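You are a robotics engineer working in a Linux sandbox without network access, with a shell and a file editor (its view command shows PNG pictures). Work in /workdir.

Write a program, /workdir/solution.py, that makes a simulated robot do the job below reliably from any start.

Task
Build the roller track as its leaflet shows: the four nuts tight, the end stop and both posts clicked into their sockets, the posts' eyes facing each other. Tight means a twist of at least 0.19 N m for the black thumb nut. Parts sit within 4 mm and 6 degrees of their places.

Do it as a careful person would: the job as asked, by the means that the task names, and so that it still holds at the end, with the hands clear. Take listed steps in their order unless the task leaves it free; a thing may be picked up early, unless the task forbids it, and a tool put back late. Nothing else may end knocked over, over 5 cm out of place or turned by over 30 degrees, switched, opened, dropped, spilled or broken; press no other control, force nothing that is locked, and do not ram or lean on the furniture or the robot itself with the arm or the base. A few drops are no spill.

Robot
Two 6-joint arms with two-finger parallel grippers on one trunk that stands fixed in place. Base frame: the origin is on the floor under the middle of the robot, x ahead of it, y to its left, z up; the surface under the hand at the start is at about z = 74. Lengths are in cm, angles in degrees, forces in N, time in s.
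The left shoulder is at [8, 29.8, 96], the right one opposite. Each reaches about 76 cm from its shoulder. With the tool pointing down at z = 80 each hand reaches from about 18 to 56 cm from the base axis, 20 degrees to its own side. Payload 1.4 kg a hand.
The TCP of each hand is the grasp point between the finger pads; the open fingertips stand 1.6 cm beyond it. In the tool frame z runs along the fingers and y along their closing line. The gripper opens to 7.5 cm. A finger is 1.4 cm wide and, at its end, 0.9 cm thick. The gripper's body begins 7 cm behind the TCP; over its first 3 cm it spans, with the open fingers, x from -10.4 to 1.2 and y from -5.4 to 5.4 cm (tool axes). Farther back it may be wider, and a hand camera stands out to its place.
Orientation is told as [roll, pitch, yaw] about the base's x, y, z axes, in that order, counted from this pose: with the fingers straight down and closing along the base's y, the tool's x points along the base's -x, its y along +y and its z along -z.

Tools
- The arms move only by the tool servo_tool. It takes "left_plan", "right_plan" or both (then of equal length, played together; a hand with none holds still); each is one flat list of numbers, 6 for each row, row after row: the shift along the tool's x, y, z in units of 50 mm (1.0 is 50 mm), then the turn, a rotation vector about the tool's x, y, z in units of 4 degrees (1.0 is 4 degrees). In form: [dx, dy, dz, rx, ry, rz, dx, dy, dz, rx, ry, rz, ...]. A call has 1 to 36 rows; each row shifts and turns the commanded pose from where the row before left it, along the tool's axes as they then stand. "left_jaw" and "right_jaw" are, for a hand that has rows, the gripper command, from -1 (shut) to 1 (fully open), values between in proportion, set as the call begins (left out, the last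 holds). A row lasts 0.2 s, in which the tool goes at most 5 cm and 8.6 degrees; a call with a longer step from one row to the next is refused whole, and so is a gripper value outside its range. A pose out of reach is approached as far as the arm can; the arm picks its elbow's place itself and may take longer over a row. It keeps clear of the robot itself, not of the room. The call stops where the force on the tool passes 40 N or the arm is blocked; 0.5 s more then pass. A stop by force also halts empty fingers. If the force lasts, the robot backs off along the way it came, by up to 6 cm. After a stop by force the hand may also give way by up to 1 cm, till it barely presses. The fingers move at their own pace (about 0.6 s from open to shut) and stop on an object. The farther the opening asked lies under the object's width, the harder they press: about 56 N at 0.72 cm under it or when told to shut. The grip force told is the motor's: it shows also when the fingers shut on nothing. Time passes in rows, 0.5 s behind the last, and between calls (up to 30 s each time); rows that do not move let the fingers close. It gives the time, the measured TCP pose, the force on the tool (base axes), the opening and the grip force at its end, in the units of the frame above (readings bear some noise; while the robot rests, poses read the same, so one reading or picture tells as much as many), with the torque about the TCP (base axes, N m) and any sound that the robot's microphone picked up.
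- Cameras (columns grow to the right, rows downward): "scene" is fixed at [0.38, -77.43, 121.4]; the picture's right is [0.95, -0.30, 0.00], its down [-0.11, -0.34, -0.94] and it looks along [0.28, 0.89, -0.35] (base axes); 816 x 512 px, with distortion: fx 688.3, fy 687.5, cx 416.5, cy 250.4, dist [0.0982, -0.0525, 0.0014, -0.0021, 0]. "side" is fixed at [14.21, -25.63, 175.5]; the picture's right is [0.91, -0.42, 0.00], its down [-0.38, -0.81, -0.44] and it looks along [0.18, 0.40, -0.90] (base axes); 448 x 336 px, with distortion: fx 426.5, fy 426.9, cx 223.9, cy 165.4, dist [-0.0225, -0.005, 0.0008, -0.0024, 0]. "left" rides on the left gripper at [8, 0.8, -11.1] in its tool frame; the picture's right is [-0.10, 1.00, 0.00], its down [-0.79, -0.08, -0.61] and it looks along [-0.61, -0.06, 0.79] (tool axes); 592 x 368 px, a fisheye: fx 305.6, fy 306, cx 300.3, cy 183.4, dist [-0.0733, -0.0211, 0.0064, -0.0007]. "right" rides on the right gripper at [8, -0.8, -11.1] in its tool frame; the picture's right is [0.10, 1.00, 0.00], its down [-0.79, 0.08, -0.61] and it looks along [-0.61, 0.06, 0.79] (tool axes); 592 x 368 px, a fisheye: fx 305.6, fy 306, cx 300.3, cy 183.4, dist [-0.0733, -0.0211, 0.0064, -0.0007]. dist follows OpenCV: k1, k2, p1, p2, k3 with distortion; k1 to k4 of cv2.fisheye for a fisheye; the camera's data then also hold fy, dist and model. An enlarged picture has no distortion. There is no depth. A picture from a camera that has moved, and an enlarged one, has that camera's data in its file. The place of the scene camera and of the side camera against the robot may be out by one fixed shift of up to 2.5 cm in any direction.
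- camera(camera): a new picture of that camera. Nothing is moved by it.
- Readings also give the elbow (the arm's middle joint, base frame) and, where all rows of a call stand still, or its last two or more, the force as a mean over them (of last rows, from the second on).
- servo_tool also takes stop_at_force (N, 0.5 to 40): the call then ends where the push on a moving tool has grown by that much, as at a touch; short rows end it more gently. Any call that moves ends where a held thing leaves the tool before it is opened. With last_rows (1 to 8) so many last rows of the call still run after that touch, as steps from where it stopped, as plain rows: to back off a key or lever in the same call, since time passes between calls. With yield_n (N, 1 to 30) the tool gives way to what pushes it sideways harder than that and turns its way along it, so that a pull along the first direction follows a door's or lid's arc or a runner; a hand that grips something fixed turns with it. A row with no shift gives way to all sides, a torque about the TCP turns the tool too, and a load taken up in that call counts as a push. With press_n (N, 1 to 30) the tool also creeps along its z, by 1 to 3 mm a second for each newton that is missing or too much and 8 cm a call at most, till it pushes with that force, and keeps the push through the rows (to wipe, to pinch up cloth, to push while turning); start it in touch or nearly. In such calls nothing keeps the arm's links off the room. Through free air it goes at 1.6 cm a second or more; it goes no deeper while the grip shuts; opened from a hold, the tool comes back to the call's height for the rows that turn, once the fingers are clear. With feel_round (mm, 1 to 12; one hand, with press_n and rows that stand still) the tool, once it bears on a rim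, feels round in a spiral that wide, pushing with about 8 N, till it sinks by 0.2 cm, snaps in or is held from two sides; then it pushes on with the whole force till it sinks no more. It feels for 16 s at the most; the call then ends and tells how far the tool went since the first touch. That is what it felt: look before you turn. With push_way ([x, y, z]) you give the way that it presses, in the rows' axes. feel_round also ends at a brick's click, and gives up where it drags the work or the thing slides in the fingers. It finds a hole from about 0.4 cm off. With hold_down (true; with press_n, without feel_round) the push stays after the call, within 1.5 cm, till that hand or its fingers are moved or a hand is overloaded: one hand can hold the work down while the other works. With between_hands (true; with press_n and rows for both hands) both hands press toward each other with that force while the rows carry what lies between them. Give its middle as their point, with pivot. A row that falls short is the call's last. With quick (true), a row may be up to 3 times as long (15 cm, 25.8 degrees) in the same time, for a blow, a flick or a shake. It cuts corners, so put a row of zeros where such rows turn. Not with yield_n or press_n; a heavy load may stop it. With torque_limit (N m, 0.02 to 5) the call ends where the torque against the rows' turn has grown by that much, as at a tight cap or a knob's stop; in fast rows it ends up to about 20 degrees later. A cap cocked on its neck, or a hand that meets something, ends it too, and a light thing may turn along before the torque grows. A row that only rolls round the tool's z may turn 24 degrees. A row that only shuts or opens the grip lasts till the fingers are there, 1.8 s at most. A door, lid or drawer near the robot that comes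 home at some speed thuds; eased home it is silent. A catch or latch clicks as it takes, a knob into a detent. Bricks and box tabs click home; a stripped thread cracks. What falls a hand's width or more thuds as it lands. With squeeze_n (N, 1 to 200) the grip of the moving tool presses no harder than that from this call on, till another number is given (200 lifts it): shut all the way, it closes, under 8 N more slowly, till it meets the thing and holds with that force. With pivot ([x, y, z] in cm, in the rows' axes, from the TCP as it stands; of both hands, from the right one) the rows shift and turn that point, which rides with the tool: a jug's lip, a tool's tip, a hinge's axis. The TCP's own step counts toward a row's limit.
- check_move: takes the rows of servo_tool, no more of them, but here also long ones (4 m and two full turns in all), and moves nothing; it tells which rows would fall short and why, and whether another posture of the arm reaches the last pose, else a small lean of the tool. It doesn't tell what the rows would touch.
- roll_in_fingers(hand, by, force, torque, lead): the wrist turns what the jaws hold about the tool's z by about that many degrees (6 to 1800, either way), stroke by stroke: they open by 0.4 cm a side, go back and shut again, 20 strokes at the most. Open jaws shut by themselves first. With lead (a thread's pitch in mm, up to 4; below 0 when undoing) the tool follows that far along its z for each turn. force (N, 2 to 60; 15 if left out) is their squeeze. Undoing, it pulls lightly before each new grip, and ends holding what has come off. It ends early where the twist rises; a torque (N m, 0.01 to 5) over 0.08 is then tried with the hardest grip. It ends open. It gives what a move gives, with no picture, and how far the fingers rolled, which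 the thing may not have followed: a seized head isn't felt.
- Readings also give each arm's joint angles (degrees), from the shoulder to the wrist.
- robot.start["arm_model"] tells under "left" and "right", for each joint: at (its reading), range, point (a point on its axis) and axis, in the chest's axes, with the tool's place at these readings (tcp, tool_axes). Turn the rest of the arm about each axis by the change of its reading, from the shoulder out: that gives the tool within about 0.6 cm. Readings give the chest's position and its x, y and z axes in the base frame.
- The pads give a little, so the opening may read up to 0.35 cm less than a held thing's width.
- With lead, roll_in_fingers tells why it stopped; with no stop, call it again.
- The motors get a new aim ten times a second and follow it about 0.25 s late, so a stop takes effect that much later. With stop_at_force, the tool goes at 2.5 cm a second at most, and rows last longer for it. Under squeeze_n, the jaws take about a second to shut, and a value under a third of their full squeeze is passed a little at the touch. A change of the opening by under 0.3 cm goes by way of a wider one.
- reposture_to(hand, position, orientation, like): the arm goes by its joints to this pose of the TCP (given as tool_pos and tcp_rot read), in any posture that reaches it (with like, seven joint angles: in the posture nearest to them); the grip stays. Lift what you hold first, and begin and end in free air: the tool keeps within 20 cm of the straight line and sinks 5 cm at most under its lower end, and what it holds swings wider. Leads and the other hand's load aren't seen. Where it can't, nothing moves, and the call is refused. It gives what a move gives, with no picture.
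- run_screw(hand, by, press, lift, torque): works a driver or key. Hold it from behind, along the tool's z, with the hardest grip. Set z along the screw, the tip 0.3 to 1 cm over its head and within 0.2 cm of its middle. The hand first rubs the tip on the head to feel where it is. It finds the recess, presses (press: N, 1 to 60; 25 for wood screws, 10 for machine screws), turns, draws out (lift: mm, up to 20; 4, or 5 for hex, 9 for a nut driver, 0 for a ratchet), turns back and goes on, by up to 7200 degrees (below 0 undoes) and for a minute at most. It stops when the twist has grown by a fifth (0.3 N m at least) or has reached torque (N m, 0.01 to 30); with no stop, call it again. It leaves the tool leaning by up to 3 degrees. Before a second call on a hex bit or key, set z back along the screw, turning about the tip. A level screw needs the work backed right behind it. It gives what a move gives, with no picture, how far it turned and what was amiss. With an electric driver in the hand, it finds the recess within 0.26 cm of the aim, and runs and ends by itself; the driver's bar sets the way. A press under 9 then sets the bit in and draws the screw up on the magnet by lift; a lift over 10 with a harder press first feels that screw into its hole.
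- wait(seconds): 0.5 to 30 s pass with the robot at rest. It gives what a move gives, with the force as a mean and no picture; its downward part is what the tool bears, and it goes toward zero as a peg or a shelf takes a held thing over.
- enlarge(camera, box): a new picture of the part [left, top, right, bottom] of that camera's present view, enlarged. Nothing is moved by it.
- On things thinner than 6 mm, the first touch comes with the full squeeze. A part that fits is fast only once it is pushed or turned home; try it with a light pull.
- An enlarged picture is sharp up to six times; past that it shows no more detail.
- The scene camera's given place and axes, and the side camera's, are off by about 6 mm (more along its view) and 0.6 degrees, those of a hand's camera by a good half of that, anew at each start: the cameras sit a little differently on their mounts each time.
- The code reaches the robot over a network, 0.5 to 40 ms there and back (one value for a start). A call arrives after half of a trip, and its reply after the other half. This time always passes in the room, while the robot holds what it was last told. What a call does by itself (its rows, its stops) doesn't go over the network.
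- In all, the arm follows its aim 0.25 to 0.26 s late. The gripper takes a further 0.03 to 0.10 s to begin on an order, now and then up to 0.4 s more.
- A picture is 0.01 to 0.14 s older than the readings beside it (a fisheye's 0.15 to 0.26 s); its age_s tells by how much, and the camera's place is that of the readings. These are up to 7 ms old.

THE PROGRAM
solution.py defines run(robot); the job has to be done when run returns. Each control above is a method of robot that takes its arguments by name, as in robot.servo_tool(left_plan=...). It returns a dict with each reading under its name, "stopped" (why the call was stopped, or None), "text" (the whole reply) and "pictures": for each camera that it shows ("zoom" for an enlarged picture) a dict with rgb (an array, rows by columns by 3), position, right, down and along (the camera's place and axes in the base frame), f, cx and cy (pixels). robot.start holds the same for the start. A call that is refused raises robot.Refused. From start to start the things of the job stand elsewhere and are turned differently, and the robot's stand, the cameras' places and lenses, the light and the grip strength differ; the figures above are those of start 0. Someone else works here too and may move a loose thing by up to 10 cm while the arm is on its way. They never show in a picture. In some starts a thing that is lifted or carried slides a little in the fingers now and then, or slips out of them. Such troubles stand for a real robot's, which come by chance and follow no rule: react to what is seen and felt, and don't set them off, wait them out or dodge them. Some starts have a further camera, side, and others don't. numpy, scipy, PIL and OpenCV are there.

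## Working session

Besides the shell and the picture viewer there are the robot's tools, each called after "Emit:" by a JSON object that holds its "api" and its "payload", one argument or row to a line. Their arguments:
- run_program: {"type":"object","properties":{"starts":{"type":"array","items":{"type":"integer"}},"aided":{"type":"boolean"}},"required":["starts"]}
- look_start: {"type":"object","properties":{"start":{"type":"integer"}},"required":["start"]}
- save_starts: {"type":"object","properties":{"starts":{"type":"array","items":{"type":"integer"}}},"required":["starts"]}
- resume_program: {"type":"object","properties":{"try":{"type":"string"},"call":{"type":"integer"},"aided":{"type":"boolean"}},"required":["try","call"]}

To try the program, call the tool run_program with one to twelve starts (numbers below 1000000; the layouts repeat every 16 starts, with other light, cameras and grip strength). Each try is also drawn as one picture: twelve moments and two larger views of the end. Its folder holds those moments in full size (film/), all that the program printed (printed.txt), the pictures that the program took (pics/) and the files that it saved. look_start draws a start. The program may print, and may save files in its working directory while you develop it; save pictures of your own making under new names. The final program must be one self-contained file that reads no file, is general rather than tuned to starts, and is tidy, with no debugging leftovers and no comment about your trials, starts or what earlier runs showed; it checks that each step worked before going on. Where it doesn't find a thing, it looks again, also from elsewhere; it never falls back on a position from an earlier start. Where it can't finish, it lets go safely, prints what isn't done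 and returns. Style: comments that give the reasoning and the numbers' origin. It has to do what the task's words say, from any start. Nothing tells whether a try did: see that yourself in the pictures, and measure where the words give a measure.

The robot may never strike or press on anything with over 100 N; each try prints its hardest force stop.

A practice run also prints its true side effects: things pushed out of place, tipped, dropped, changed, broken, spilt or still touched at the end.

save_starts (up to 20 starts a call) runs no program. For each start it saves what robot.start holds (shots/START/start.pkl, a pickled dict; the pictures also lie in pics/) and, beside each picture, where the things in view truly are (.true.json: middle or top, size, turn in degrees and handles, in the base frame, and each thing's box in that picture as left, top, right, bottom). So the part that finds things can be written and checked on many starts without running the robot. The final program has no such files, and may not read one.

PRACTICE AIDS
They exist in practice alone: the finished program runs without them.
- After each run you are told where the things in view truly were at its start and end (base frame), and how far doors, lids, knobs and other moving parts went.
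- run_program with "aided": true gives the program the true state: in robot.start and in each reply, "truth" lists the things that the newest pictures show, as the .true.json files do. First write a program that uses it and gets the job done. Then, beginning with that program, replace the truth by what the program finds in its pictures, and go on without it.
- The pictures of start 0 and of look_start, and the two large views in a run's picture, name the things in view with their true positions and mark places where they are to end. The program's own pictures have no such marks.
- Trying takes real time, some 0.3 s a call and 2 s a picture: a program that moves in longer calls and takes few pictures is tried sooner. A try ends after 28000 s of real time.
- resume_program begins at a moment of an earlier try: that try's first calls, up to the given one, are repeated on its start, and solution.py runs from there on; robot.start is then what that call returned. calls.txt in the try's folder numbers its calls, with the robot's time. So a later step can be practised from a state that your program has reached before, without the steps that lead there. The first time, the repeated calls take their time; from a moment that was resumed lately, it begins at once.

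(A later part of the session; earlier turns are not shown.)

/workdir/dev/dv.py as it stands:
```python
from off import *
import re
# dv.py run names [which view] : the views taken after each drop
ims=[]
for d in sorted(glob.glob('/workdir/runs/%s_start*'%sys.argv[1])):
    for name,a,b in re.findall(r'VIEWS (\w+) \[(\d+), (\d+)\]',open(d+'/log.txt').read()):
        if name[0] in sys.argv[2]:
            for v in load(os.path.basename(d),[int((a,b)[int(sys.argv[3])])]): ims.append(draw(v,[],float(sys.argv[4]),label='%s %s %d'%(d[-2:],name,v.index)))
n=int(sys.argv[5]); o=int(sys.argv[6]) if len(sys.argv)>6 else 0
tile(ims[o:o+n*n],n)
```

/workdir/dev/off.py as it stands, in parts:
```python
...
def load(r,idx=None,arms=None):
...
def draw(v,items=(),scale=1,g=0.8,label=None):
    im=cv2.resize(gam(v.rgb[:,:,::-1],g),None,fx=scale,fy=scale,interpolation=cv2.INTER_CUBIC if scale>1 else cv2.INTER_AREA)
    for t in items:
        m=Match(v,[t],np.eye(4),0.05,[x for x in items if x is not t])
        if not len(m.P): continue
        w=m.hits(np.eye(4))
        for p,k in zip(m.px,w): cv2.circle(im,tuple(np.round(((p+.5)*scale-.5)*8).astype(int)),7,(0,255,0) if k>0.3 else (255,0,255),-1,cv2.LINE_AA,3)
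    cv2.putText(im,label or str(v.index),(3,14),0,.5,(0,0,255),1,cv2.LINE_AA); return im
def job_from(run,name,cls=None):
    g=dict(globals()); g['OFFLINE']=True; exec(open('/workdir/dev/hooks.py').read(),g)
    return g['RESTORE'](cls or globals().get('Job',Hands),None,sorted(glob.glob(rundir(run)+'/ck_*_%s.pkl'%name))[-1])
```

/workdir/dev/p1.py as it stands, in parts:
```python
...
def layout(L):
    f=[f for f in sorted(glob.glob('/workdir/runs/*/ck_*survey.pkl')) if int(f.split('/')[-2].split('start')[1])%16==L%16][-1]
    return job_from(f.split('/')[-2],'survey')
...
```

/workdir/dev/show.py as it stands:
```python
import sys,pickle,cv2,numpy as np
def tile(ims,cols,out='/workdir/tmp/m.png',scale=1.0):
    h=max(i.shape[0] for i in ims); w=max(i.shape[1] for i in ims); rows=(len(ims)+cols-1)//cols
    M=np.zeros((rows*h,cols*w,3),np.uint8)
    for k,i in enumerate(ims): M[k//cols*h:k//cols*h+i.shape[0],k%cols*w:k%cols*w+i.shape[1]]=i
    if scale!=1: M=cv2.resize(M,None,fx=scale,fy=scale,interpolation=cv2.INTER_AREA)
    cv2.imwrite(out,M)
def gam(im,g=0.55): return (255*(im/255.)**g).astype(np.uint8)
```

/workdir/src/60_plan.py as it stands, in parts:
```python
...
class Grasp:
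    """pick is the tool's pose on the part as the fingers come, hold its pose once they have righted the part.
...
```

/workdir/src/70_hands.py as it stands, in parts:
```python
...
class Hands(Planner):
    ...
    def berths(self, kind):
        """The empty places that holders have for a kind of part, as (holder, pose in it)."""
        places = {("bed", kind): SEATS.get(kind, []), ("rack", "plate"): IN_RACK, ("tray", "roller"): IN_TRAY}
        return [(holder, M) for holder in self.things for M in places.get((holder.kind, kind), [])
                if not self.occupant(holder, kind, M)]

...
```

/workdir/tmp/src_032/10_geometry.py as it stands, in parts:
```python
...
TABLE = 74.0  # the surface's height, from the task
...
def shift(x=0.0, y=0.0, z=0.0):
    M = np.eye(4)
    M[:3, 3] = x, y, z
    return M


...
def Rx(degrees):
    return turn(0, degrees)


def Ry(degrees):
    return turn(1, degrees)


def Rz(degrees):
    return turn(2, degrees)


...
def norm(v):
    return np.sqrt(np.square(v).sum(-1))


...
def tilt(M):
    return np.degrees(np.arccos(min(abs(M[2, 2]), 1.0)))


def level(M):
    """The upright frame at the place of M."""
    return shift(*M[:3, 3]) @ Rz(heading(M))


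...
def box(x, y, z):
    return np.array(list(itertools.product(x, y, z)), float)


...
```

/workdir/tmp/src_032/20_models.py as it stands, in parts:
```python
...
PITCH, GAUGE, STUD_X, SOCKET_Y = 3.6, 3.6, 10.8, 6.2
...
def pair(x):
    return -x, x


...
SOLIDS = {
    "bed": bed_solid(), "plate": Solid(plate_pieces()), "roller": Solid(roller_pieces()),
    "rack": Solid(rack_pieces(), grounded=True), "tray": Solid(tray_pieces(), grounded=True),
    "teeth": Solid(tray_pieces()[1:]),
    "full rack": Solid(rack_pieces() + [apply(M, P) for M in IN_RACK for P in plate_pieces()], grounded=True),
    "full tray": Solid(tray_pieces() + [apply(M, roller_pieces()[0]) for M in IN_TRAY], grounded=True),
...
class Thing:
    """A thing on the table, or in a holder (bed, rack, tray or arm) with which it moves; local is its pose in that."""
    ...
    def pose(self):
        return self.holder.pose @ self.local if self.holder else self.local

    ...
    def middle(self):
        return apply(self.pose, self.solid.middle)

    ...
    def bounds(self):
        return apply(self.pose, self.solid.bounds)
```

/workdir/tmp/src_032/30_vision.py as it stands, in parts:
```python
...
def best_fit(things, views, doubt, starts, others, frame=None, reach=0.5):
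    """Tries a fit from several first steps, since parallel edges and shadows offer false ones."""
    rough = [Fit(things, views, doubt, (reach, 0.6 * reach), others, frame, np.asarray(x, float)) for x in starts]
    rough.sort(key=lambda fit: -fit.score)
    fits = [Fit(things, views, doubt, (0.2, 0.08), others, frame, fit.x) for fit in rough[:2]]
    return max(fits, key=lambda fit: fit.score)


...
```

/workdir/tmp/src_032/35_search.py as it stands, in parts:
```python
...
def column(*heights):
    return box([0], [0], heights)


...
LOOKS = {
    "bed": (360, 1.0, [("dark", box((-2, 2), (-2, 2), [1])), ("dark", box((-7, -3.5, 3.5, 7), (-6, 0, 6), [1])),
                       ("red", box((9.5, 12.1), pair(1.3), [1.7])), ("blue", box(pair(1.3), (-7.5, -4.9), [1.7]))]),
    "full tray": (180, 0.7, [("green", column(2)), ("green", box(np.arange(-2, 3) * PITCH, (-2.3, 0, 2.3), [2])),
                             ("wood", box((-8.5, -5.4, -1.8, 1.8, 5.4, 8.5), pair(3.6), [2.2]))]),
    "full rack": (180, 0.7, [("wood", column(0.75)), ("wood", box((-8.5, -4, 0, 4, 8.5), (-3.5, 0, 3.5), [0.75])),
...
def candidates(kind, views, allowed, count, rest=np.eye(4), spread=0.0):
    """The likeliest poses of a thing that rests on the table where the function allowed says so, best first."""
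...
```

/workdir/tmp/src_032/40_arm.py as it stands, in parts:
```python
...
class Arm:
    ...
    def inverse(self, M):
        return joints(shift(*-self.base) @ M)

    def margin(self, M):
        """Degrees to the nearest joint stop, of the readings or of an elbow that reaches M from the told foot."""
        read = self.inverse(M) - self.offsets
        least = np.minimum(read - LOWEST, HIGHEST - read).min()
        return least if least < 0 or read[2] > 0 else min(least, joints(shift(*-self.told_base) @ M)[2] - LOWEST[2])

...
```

View /workdir/tmp/m.png

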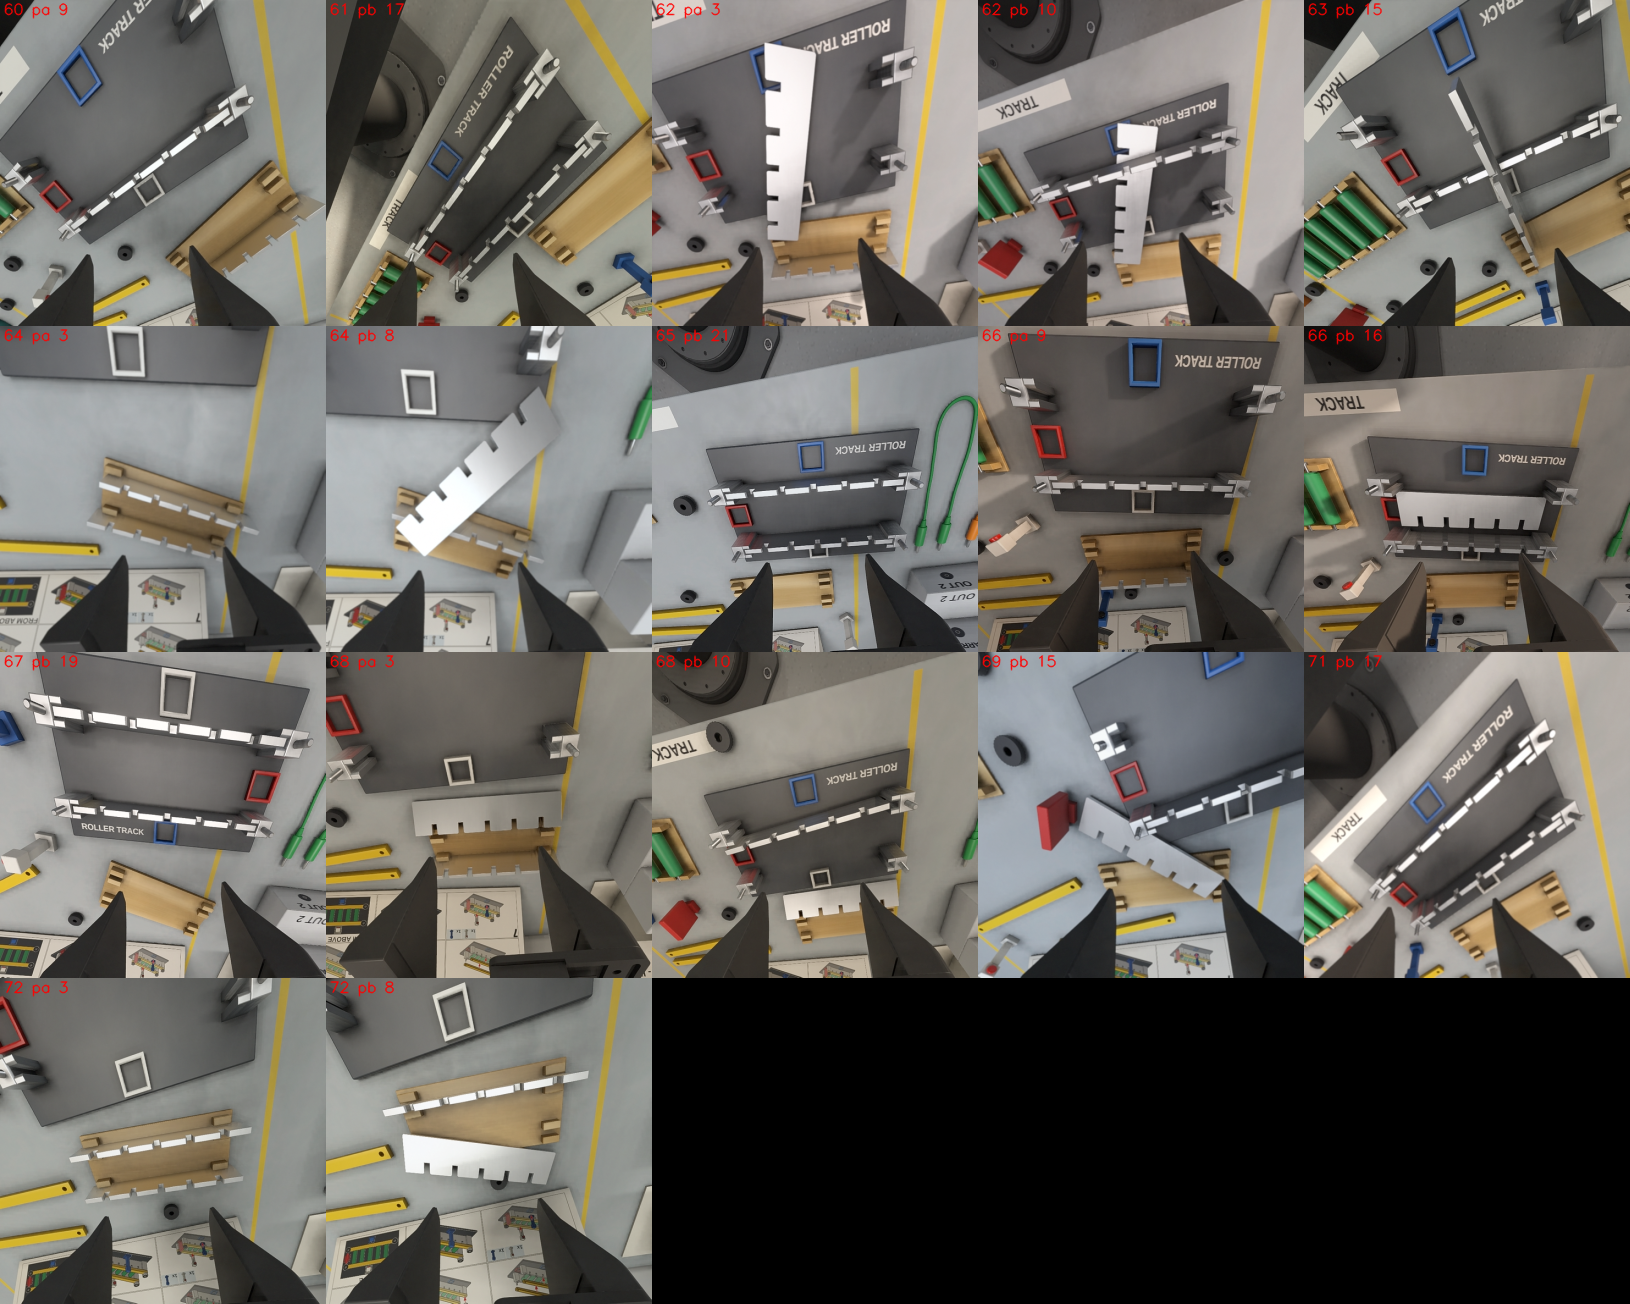

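```bash
cd /workdir; tail -32 runs/033_start67/log.txt | cut -c1-220; cd dev; python3 dv.py 033 r 0 0.55 4
```

```text
[98.9 v24] Traceback (most recent call last):
  File "solution.py", line 2335, in run
    if _clock()<150: DROP_AND_LOOK(job,'rail',SEATS['rail'][0],6,18,'ra')
                     ~~~~~~~~~~~~~^^^^^^^^^^^^^^^^^^^^^^^^^^^^^^^^^^^^^^^
  File "solution.py", line 2320, in DROP_AND_LOOK
    job.carry_out(plan)
    ~~~~~~~~~~~~~^^^^^^
  File "solution.py", line 2134, in carry_out
    self.insert(plan)
    ~~~~~~~~~~~^^^^^^
  File "solution.py", line 1971, in insert
    self.sight_seat(plan, True)
    ~~~~~~~~~~~~~~~^^^^^^^^^^^^
  File "solution.py", line 1948, in sight_seat
    self.see_grip(plan, [view] + self.watch(plan.arm, thing.bounds))
    ~~~~~~~~~~~~~^^^^^^^^^^^^^^^^^^^^^^^^^^^^^^^^^^^^^^^^^^^^^^^^^^^
  File "solution.py", line 1832, in see_grip
    fit = Fit([thing], views, doubt, (0.25, 0.15, 0.08), self.things, tool)
  File "solution.py", line 525, in __init__
    matches = [m for m in (Match(view, things, begun @ inv(frame), reach, others) for view in views) if len(m.P)]
                          ^^^^^^^^^^^^^^^^^^^^^^^^^^^^^^^^^^^^^^^^^^^^^^^^^^^^^^^^^^^^^^^^^^^^^^^^^^
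  File "solution.py", line 525, in <genexpr>
    matches = [m for m in (Match(view, things, begun @ inv(frame), reach, others) for view in views) if len(m.P)]
                           ~~~~~^^^^^^^^^^^^^^^^^^^^^^^^^^^^^^^^^^^^^^^^^^^^^^^^^
  File "solution.py", line 453, in __init__
    camera, poses, spacing = view.pose, [move @ thing.pose for thing in things], 5 if reach < 0.3 else 9
                                                ^^^^^^^^^^
  File "solution.py", line 323, in pose
    return self.holder.pose @ self.local if self.holder else self.local
           ~~~~~~~~~~~~~~~~~^~~~~~~~~~~~
ValueError: matmul: Input operand 1 does not have enough dimensions (has 0, gufunc core with signature (n?,k),(k,m?)->(n?,m?) requires 1)
```

View /workdir/tmp/m.png

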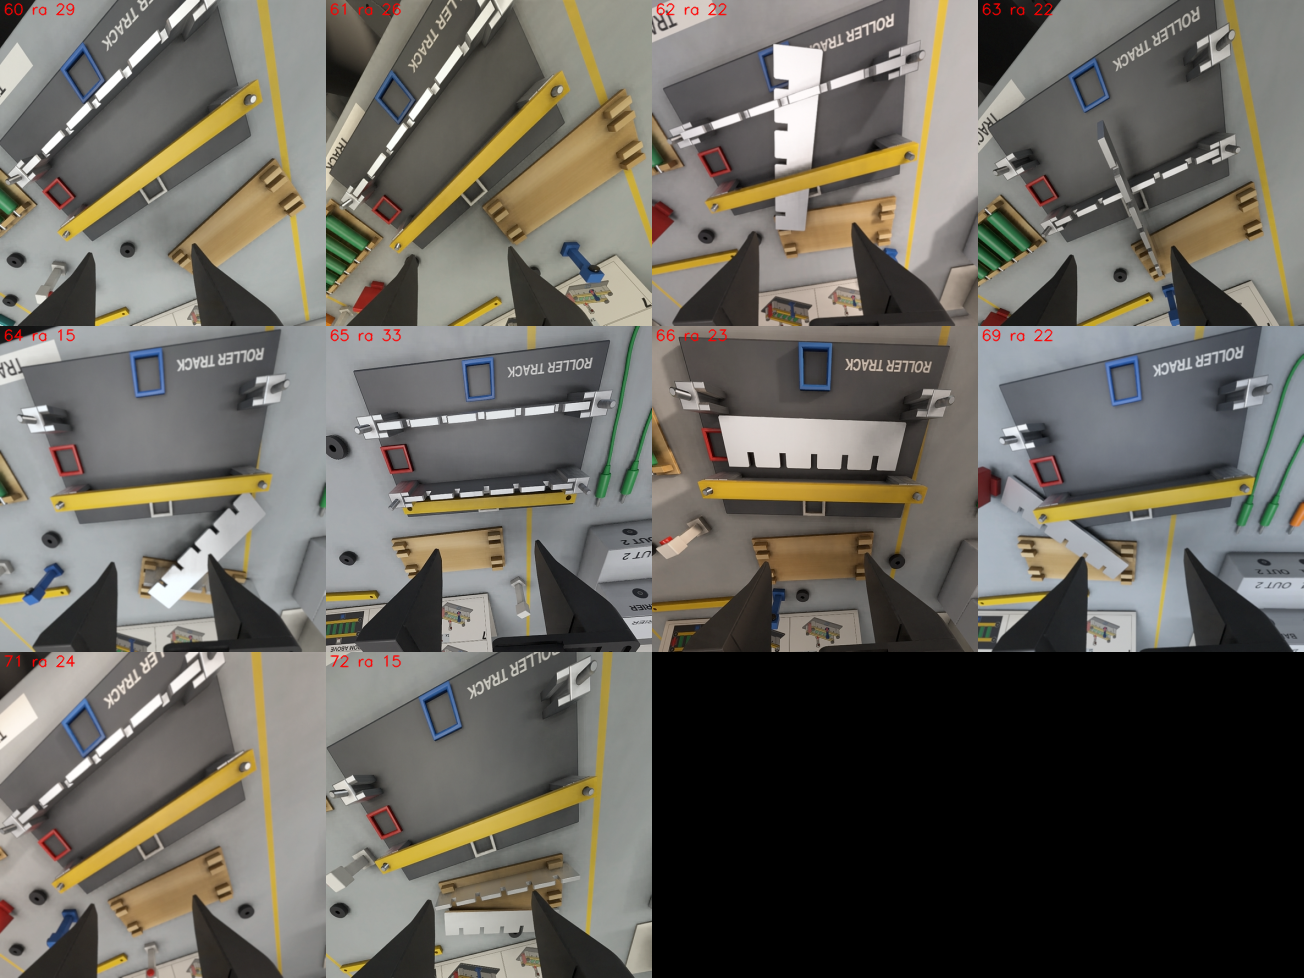

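```bash
cd /workdir/dev; cat > s1.py <<'EOF'
from off import *
import re
def cases(run,letters):
    out=[]
    for d in sorted(glob.glob('/workdir/runs/%s_start*'%run)):
        for name,a,b in re.findall(r'VIEWS (\w+) \[(\d+), (\d+)\]',open(d+'/log.txt').read()):
            if name[0] in letters: out.append((os.path.basename(d),name,[int(a),int(b)]))
    return out
def case(d,name,idx,kind):
    job=job_from(d,name); V=load(d,idx); 
    thing=[t for t in job.things if t.kind==kind and not t.holder and t.bounds[:,2].min()>TABLE+2]
    thing=max(thing,key=lambda t:t.middle[2]); job.things.remove(thing); job.views=V
    return job,thing,V
SOLIDS['lying plate']=SOLIDS['plate']
NX=np.arange(-2,3)*PITCH
LOOKS['lying plate']=(360,0.5,[("busy",column(3.6)),("busy",box(NX,[0],[3.6])),("busy",box(pair(9.9),[0],(1,3.5))),("pale",box((-9,-5.4,-1.8,1.8,5.4,9),[0],(1,3.8))),("not busy",box((-8,-4,0,4,8),[0],[1.6]))])
LOOKS['plate']=(180,0.5,[("busy",column(4.2)),("busy",box(NX,[0],[4.2])),("pale",box((-9,-5.4,-1.8,1.8,5.4,9),[0],(2,4.4)))])
def refine(M,V,known,big):
    t=Thing('plate',M); frame=level(M); frame[:3,3]=t.middle
    starts=[(0,0,0,a,b,0) for a,b in ((0,0),(0,10),(0,-10),(20,0),(-20,0))] if big else [np.zeros(6)]
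    return best_fit([t],V,(1.5,1.5,1.5,20,8,8),starts,known,frame,1.0)
if __name__=='__main__':
  ims=[]; C=cases('033','p')
  sel=list(map(int,sys.argv[1:])) or range(len(C))
  for i in sel:
    d,name,idx=C[i]; job,thing,V=case(d,name,idx,'plate'); t0=time.time()
    near=lambda P: norm((P-thing.middle)[:,:2])<14
    G=[('b',h.pose@M) for h,M in job.berths('plate')]
    for lift in (0,1.5,3,4.5):
        G+=[('u%.1f'%lift,M) for M in candidates('plate',V,near,2,shift(z=lift),0.15)]
        G+=[('l%.1f'%lift,M) for M in candidates('lying plate',V,near,2,shift(0,3.6,lift+.3)@Rx(90),0.15)]
    t1=time.time()
    F=[(n,refine(M,V,job.things,False)) for n,M in G]
    F.sort(key=lambda x:-x[1].score); F+=[(n+'+',refine(f.pose,V,job.things,True)) for n,f in F[:3]]; F.sort(key=lambda x:-x[1].score)
    print(i,d[-2:],name,'%.0f %.0f'%(t1-t0,time.time()-t1),[(n,round(float(f.score),2),f.count,Thing('plate',f.pose).middle.round(1).tolist(),round(tilt(f.pose))) for n,f in F[:6:1]][::2],flush=True)
    im=draw(V[0],[Thing('plate',F[0][1].pose)],0.55,label='%d %s %s %.2f'%(i,d[-2:],name,F[0][1].score)); cv2.imwrite('/workdir/tmp/s_%02d.png'%i,im)
EOF
(python3 s1.py 0 1 2 3 4 5 6 7 8 > ../tmp/a.txt 2>&1 & python3 s1.py 9 10 11 12 13 14 15 16 > ../tmp/b.txt 2>&1; wait); cat ../tmp/a.txt ../tmp/b.txt; python3 -c "
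from off import *
tile([cv2.imread(f) for f in sorted(glob.glob('/workdir/tmp/s_*.png'))],5)"
```

```text
0 60 pa 27 4 [('u1.5', 0.82, 452, [36.8, 14.5, 77.4], 10), ('u1.5+', 0.8, 514, [36.4, 14.5, 77.4], 0), ('u3.0+', 0.77, 511, [36.8, 14.5, 77.4], 10)]
1 61 pb 27 3 [('b+', 0.75, 371, [27.1, 8.2, 77.0], 1), ('l4.5', 0.48, 592, [24.6, 4.7, 78.5], 81), ('l4.5+', 0.45, 566, [24.7, 4.7, 77.9], 74)]
2 62 pa 25 3 [('l4.5+', 0.62, 565, [46.5, 23.3, 76.3], 83), ('l3.0', 0.62, 565, [46.5, 23.3, 76.3], 83), ('l0.0', 0.5, 639, [46.4, 23.2, 76.9], 78)]
3 62 pb 23 3 [('u3.0+', 0.74, 551, [40.5, 24.1, 78.8], 1), ('b+', 0.74, 552, [40.5, 24.1, 78.8], 1), ('u3.0', 0.7, 472, [40.9, 24.1, 78.9], 12)]
4 63 pb 22 3 [('u1.5+', 0.65, 383, [36.1, 14.8, 77.6], 9), ('u3.0+', 0.62, 463, [35.8, 14.9, 77.6], 1), ('u1.5+', 0.59, 258, [36.6, 18.1, 77.3], 10)]
5 64 pa 21 2 [('u1.5+', 0.69, 491, [51.3, 31.6, 77.7], 3), ('u1.5', 0.69, 493, [51.2, 31.6, 77.7], 3), ('b+', 0.69, 493, [51.3, 31.6, 77.6], 3)]
6 64 pb 22 2 [('l0.0+', 0.77, 523, [45.4, 31.9, 78.2], 87), ('l1.5+', 0.77, 522, [45.4, 31.9, 78.2], 87), ('l0.0', 0.77, 522, [45.4, 31.9, 78.2], 87)]
7 65 pb 21 3 [('b', 0.72, 511, [40.5, 29.6, 77.4], 1), ('u1.5+', 0.71, 509, [40.5, 29.6, 77.4], 1), ('u1.5', 0.64, 444, [40.8, 29.5, 77.4], 9)]
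8 66 pa 24 3 [('u0.0+', 0.8, 522, [37.7, 32.0, 77.5], 0), ('b', 0.8, 524, [37.7, 32.0, 77.5], 0), ('u0.0', 0.71, 522, [37.4, 28.4, 77.5], 1)]
9 66 pb 30 3 [('b', 0.71, 461, [37.5, 32.0, 77.7], 3), ('b+', 0.71, 464, [37.5, 32.0, 77.7], 3), ('u1.5+', 0.6, 506, [37.0, 32.1, 77.8], 12)]
10 67 pb 23 3 [('l0.0', 0.82, 148, [28.9, 25.5, 74.3], 76), ('l1.5', 0.73, 136, [28.9, 25.4, 74.4], 86), ('u3.0', 0.68, 503, [30.8, 36.4, 77.7], 1)]
11 68 pa 22 2 [('l1.5', 0.61, 517, [56.7, 29.3, 75.8], 50), ('l3.0', 0.61, 518, [56.7, 29.3, 75.9], 50), ('l1.5+', 0.61, 516, [56.7, 29.3, 75.8], 50)]
12 68 pb 20 3 [('l4.5+', 0.83, 319, [55.9, 29.3, 75.3], 60), ('u3.0', 0.73, 501, [42.3, 26.1, 77.4], 14), ('u3.0+', 0.73, 500, [42.4, 26.1, 77.4], 14)]
13 69 pb 28 2 [('u3.0+', 0.77, 186, [47.1, 34.7, 77.1], 2), ('l0.0', 0.64, 479, [53.6, 24.6, 75.9], 81), ('l3.0', 0.63, 488, [53.6, 24.6, 75.9], 81)]
14 71 pb 21 2 [('b', 0.77, 393, [28.6, 18.1, 77.3], 0), ('u1.5+', 0.77, 418, [28.6, 18.2, 77.2], 1), ('b+', 0.72, 490, [29.0, 18.2, 77.3], 10)]
15 72 pa 22 3 [('u1.5+', 0.72, 532, [42.5, 25.9, 77.2], 1), ('u1.5', 0.72, 532, [42.5, 25.9, 77.2], 1), ('u0.0', 0.71, 554, [42.5, 25.9, 77.2], 2)]
16 72 pb 23 3 [('u1.5', 0.63, 622, [42.6, 25.9, 77.9], 2), ('l3.0+', 0.61, 551, [49.8, 24.5, 76.2], 89), ('l0.0', 0.61, 549, [49.8, 24.5, 76.2], 89)]
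```

View /workdir/tmp/m.png

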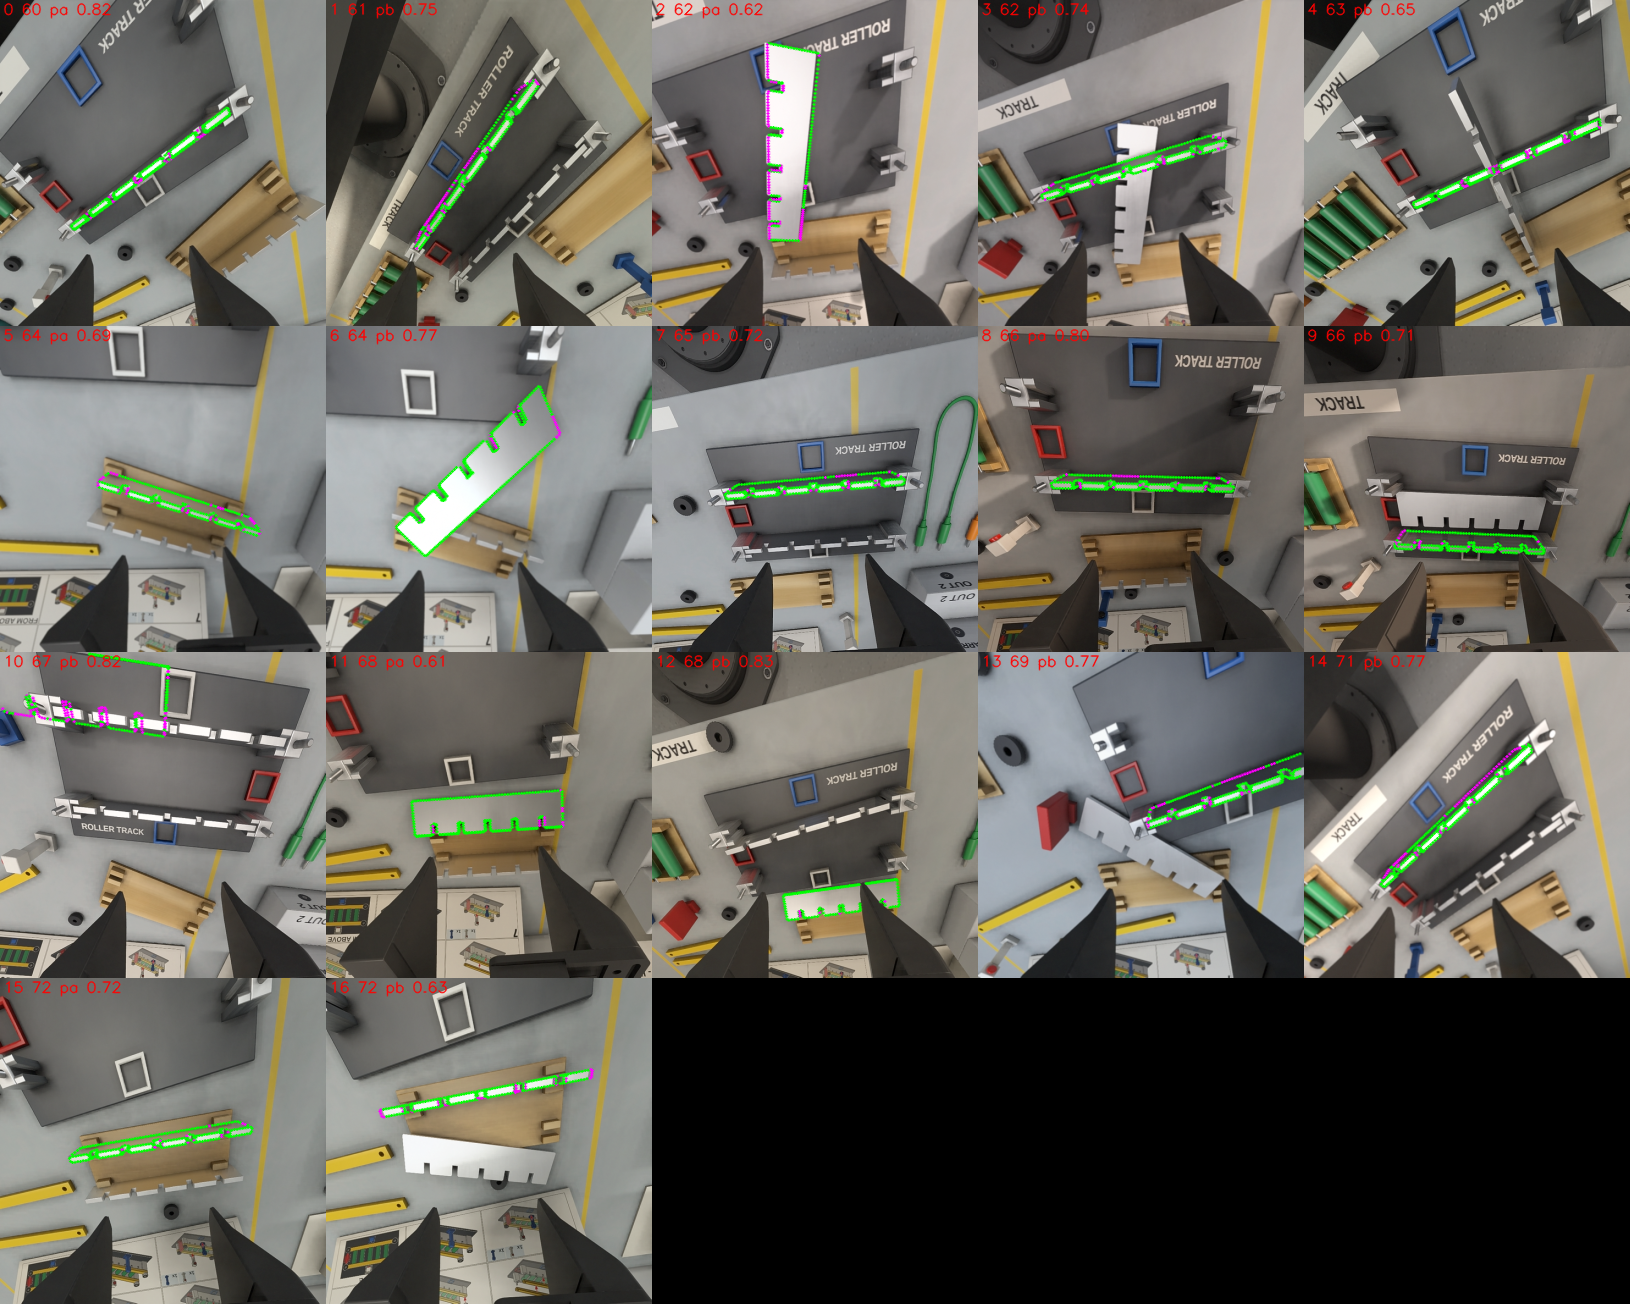

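```bash
cd /workdir/dev; cat > s2.py <<'EOF'
from p1 import *
job=layout(0); A,B=job.arms
BY_END=shift(-9,0,1.6)@Ry(90)
print(BY_END.round(2))
res=[]
for x,y,z,h,p in itertools.product((38,42,46),(0,4,8,12),(98,101,104),(40,50,60),(0,10,20)):
    H=shift(x,y,z)@Rz(h)@Ry(p); m=[]
    for lie in (0,90,-90):
        P=H@Rx(lie)@shift(z=-2.3)
        m+=[B.margin(P@BY_END@shift(z=-b)) for b in (0,9)]
    mb=min(m); m=[]
    for off,pitch in itertools.product((-1.8,1.8,5.4),(0,-18,12)):
        g=Grasp('plate',0,off,pitch,0,0,True)
        m+=[A.margin(H@shift(z=-2.3)@g.hold@shift(z=-b)) for b in (0,7)]
    res.append((min(mb,min(m)),mb,min(m),np.mean(m),x,y,z,h,p))
for r in sorted(res,reverse=True)[:14]: print(np.round(r))
EOF
python3 s2.py
```

```text
[[ 0.   0.   1.  -9. ]
 [ 0.   1.   0.   0. ]
 [-1.   0.   0.   1.6]
 [ 0.   0.   0.   1. ]]
[-13.  21. -13.   0.  38.   8.  98.  60.  20.]
[-13.   0. -13.   0.  38.  12.  98.  60.   0.]
[-14.  11. -14.   0.  38.  12.  98.  60.  10.]
[-15.   7. -15.  -0.  38.   8.  98.  60.  10.]
[-16.  24. -16.  -1.  38.  12.  98.  60.  20.]
[-18.  17. -18.   0.  38.   4.  98.  60.  20.]
[-19.  -6. -19.  -2.  38.   8.  98.  60.   0.]
[-23.   1. -23.  -1.  38.  12.  98.  50.   0.]
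[-27.  16. -27.  -9.  38.  12. 101.  60.  10.]
[-27.  24. -27.  -9.  38.  12. 101.  60.  20.]
[-27.   9. -27.  -1.  38.   0.  98.  60.  20.]
[-29.   5. -29.  -2.  38.   4.  98.  60.  10.]
[-29.   3. -29.  -9.  38.  12. 101.  60.   0.]
[-29.  14. -29. -11.  42.   4.  98.  60.  20.]
```

```bash
cd /workdir/dev; cat > s2.py <<'EOF'
from p1 import *
job=layout(0); A,B=job.arms
BY_END=shift(-9,0,1.6)@Ry(90)
res=[]; G=[Grasp('plate',0,off,pitch,0,0,True).hold for off,pitch in itertools.product((-1.8,5.4),(0,-18,12))]
for x,y,z,h,p,r in itertools.product((34,38,42),(0,5,10),(92,95),(40,50,60),(10,20,30),(0,15,-15)):
    H=shift(x,y,z)@Rz(h)@Ry(p)@Rx(r); m=[]
    for lie in (0,90,-90):
        P=H@Rx(lie)@shift(z=-2.3)
        m+=[B.margin(P@BY_END@shift(z=-b)) for b in (0,8)]
    mb=min(m); m=[]
    for g in G: m+=[A.margin(H@shift(z=-2.3)@g@shift(z=-b)) for b in (0,6)]
    res.append((min(mb,min(m)),mb,min(m),np.mean(m),x,y,z,h,p,r))
for r in sorted(res,reverse=True)[:14]: print(np.round(r))
x,y,z,h,p,r=sorted(res)[-1][4:]
H=shift(x,y,z)@Rz(h)@Ry(p)@Rx(r)
for lie in (0,90,-90): print(B.inverse(H@Rx(lie)@shift(z=-2.3)@BY_END))
for g in G: print(A.inverse(H@shift(z=-2.3)@g))
EOF
python3 s2.py
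```

```text
[ 18.  18.  21.  32.  34.   5.  92.  50.  30. -15.]
[ 15.  18.  15.  27.  34.   5.  95.  50.  30. -15.]
[ 15.  19.  15.  29.  34.   0.  92.  40.  30. -15.]
[ 15.  15.  18.  30.  34.   0.  92.  50.  30. -15.]
[ 15.  15.  18.  27.  34.   0.  95.  50.  30. -15.]
[ 14.  14.  16.  30.  38.   5.  92.  50.  30. -15.]
[ 14.  21.  14.  29.  34.  10.  92.  50.  30. -15.]
[ 14.  14.  14.  30.  38.  10.  92.  50.  20. -15.]
[ 13.  13.  13.  26.  38.   5.  95.  50.  20. -15.]
[ 12.  12.  12.  25.  34.   0.  95.  40.  20. -15.]
[ 12.  17.  12.  25.  34.  10.  95.  50.  20. -15.]
[12. 13. 12. 21. 34.  0. 92. 60. 30.  0.]
[ 12.  12.  17.  27.  34.   5.  95.  50.  20. -15.]
[ 12.  12.  18.  31.  34.  10.  92.  50.  20. -15.]
[ 54.77 -17.31  51.91 -94.52  -4.13  12.61]
[ 43.66 -18.01  57.96 -99.8    5.49 -71.82]
[  61.98  -17.22   61.63 -103.86  -10.36   98.94]
[-23.6   10.69  21.33 -39.64 -32.44  79.86]
[-31.37   5.3   20.43 -38.46 -13.09  89.  ]
[-19.93  16.6   20.39 -38.09 -44.4   72.91]
[-13.5   19.85  18.08 -39.04 -33.21  67.88]
[-20.36  11.34  21.77 -43.1  -15.27  77.86]
[-10.43  27.53  13.94 -33.36 -43.82  59.69]
```

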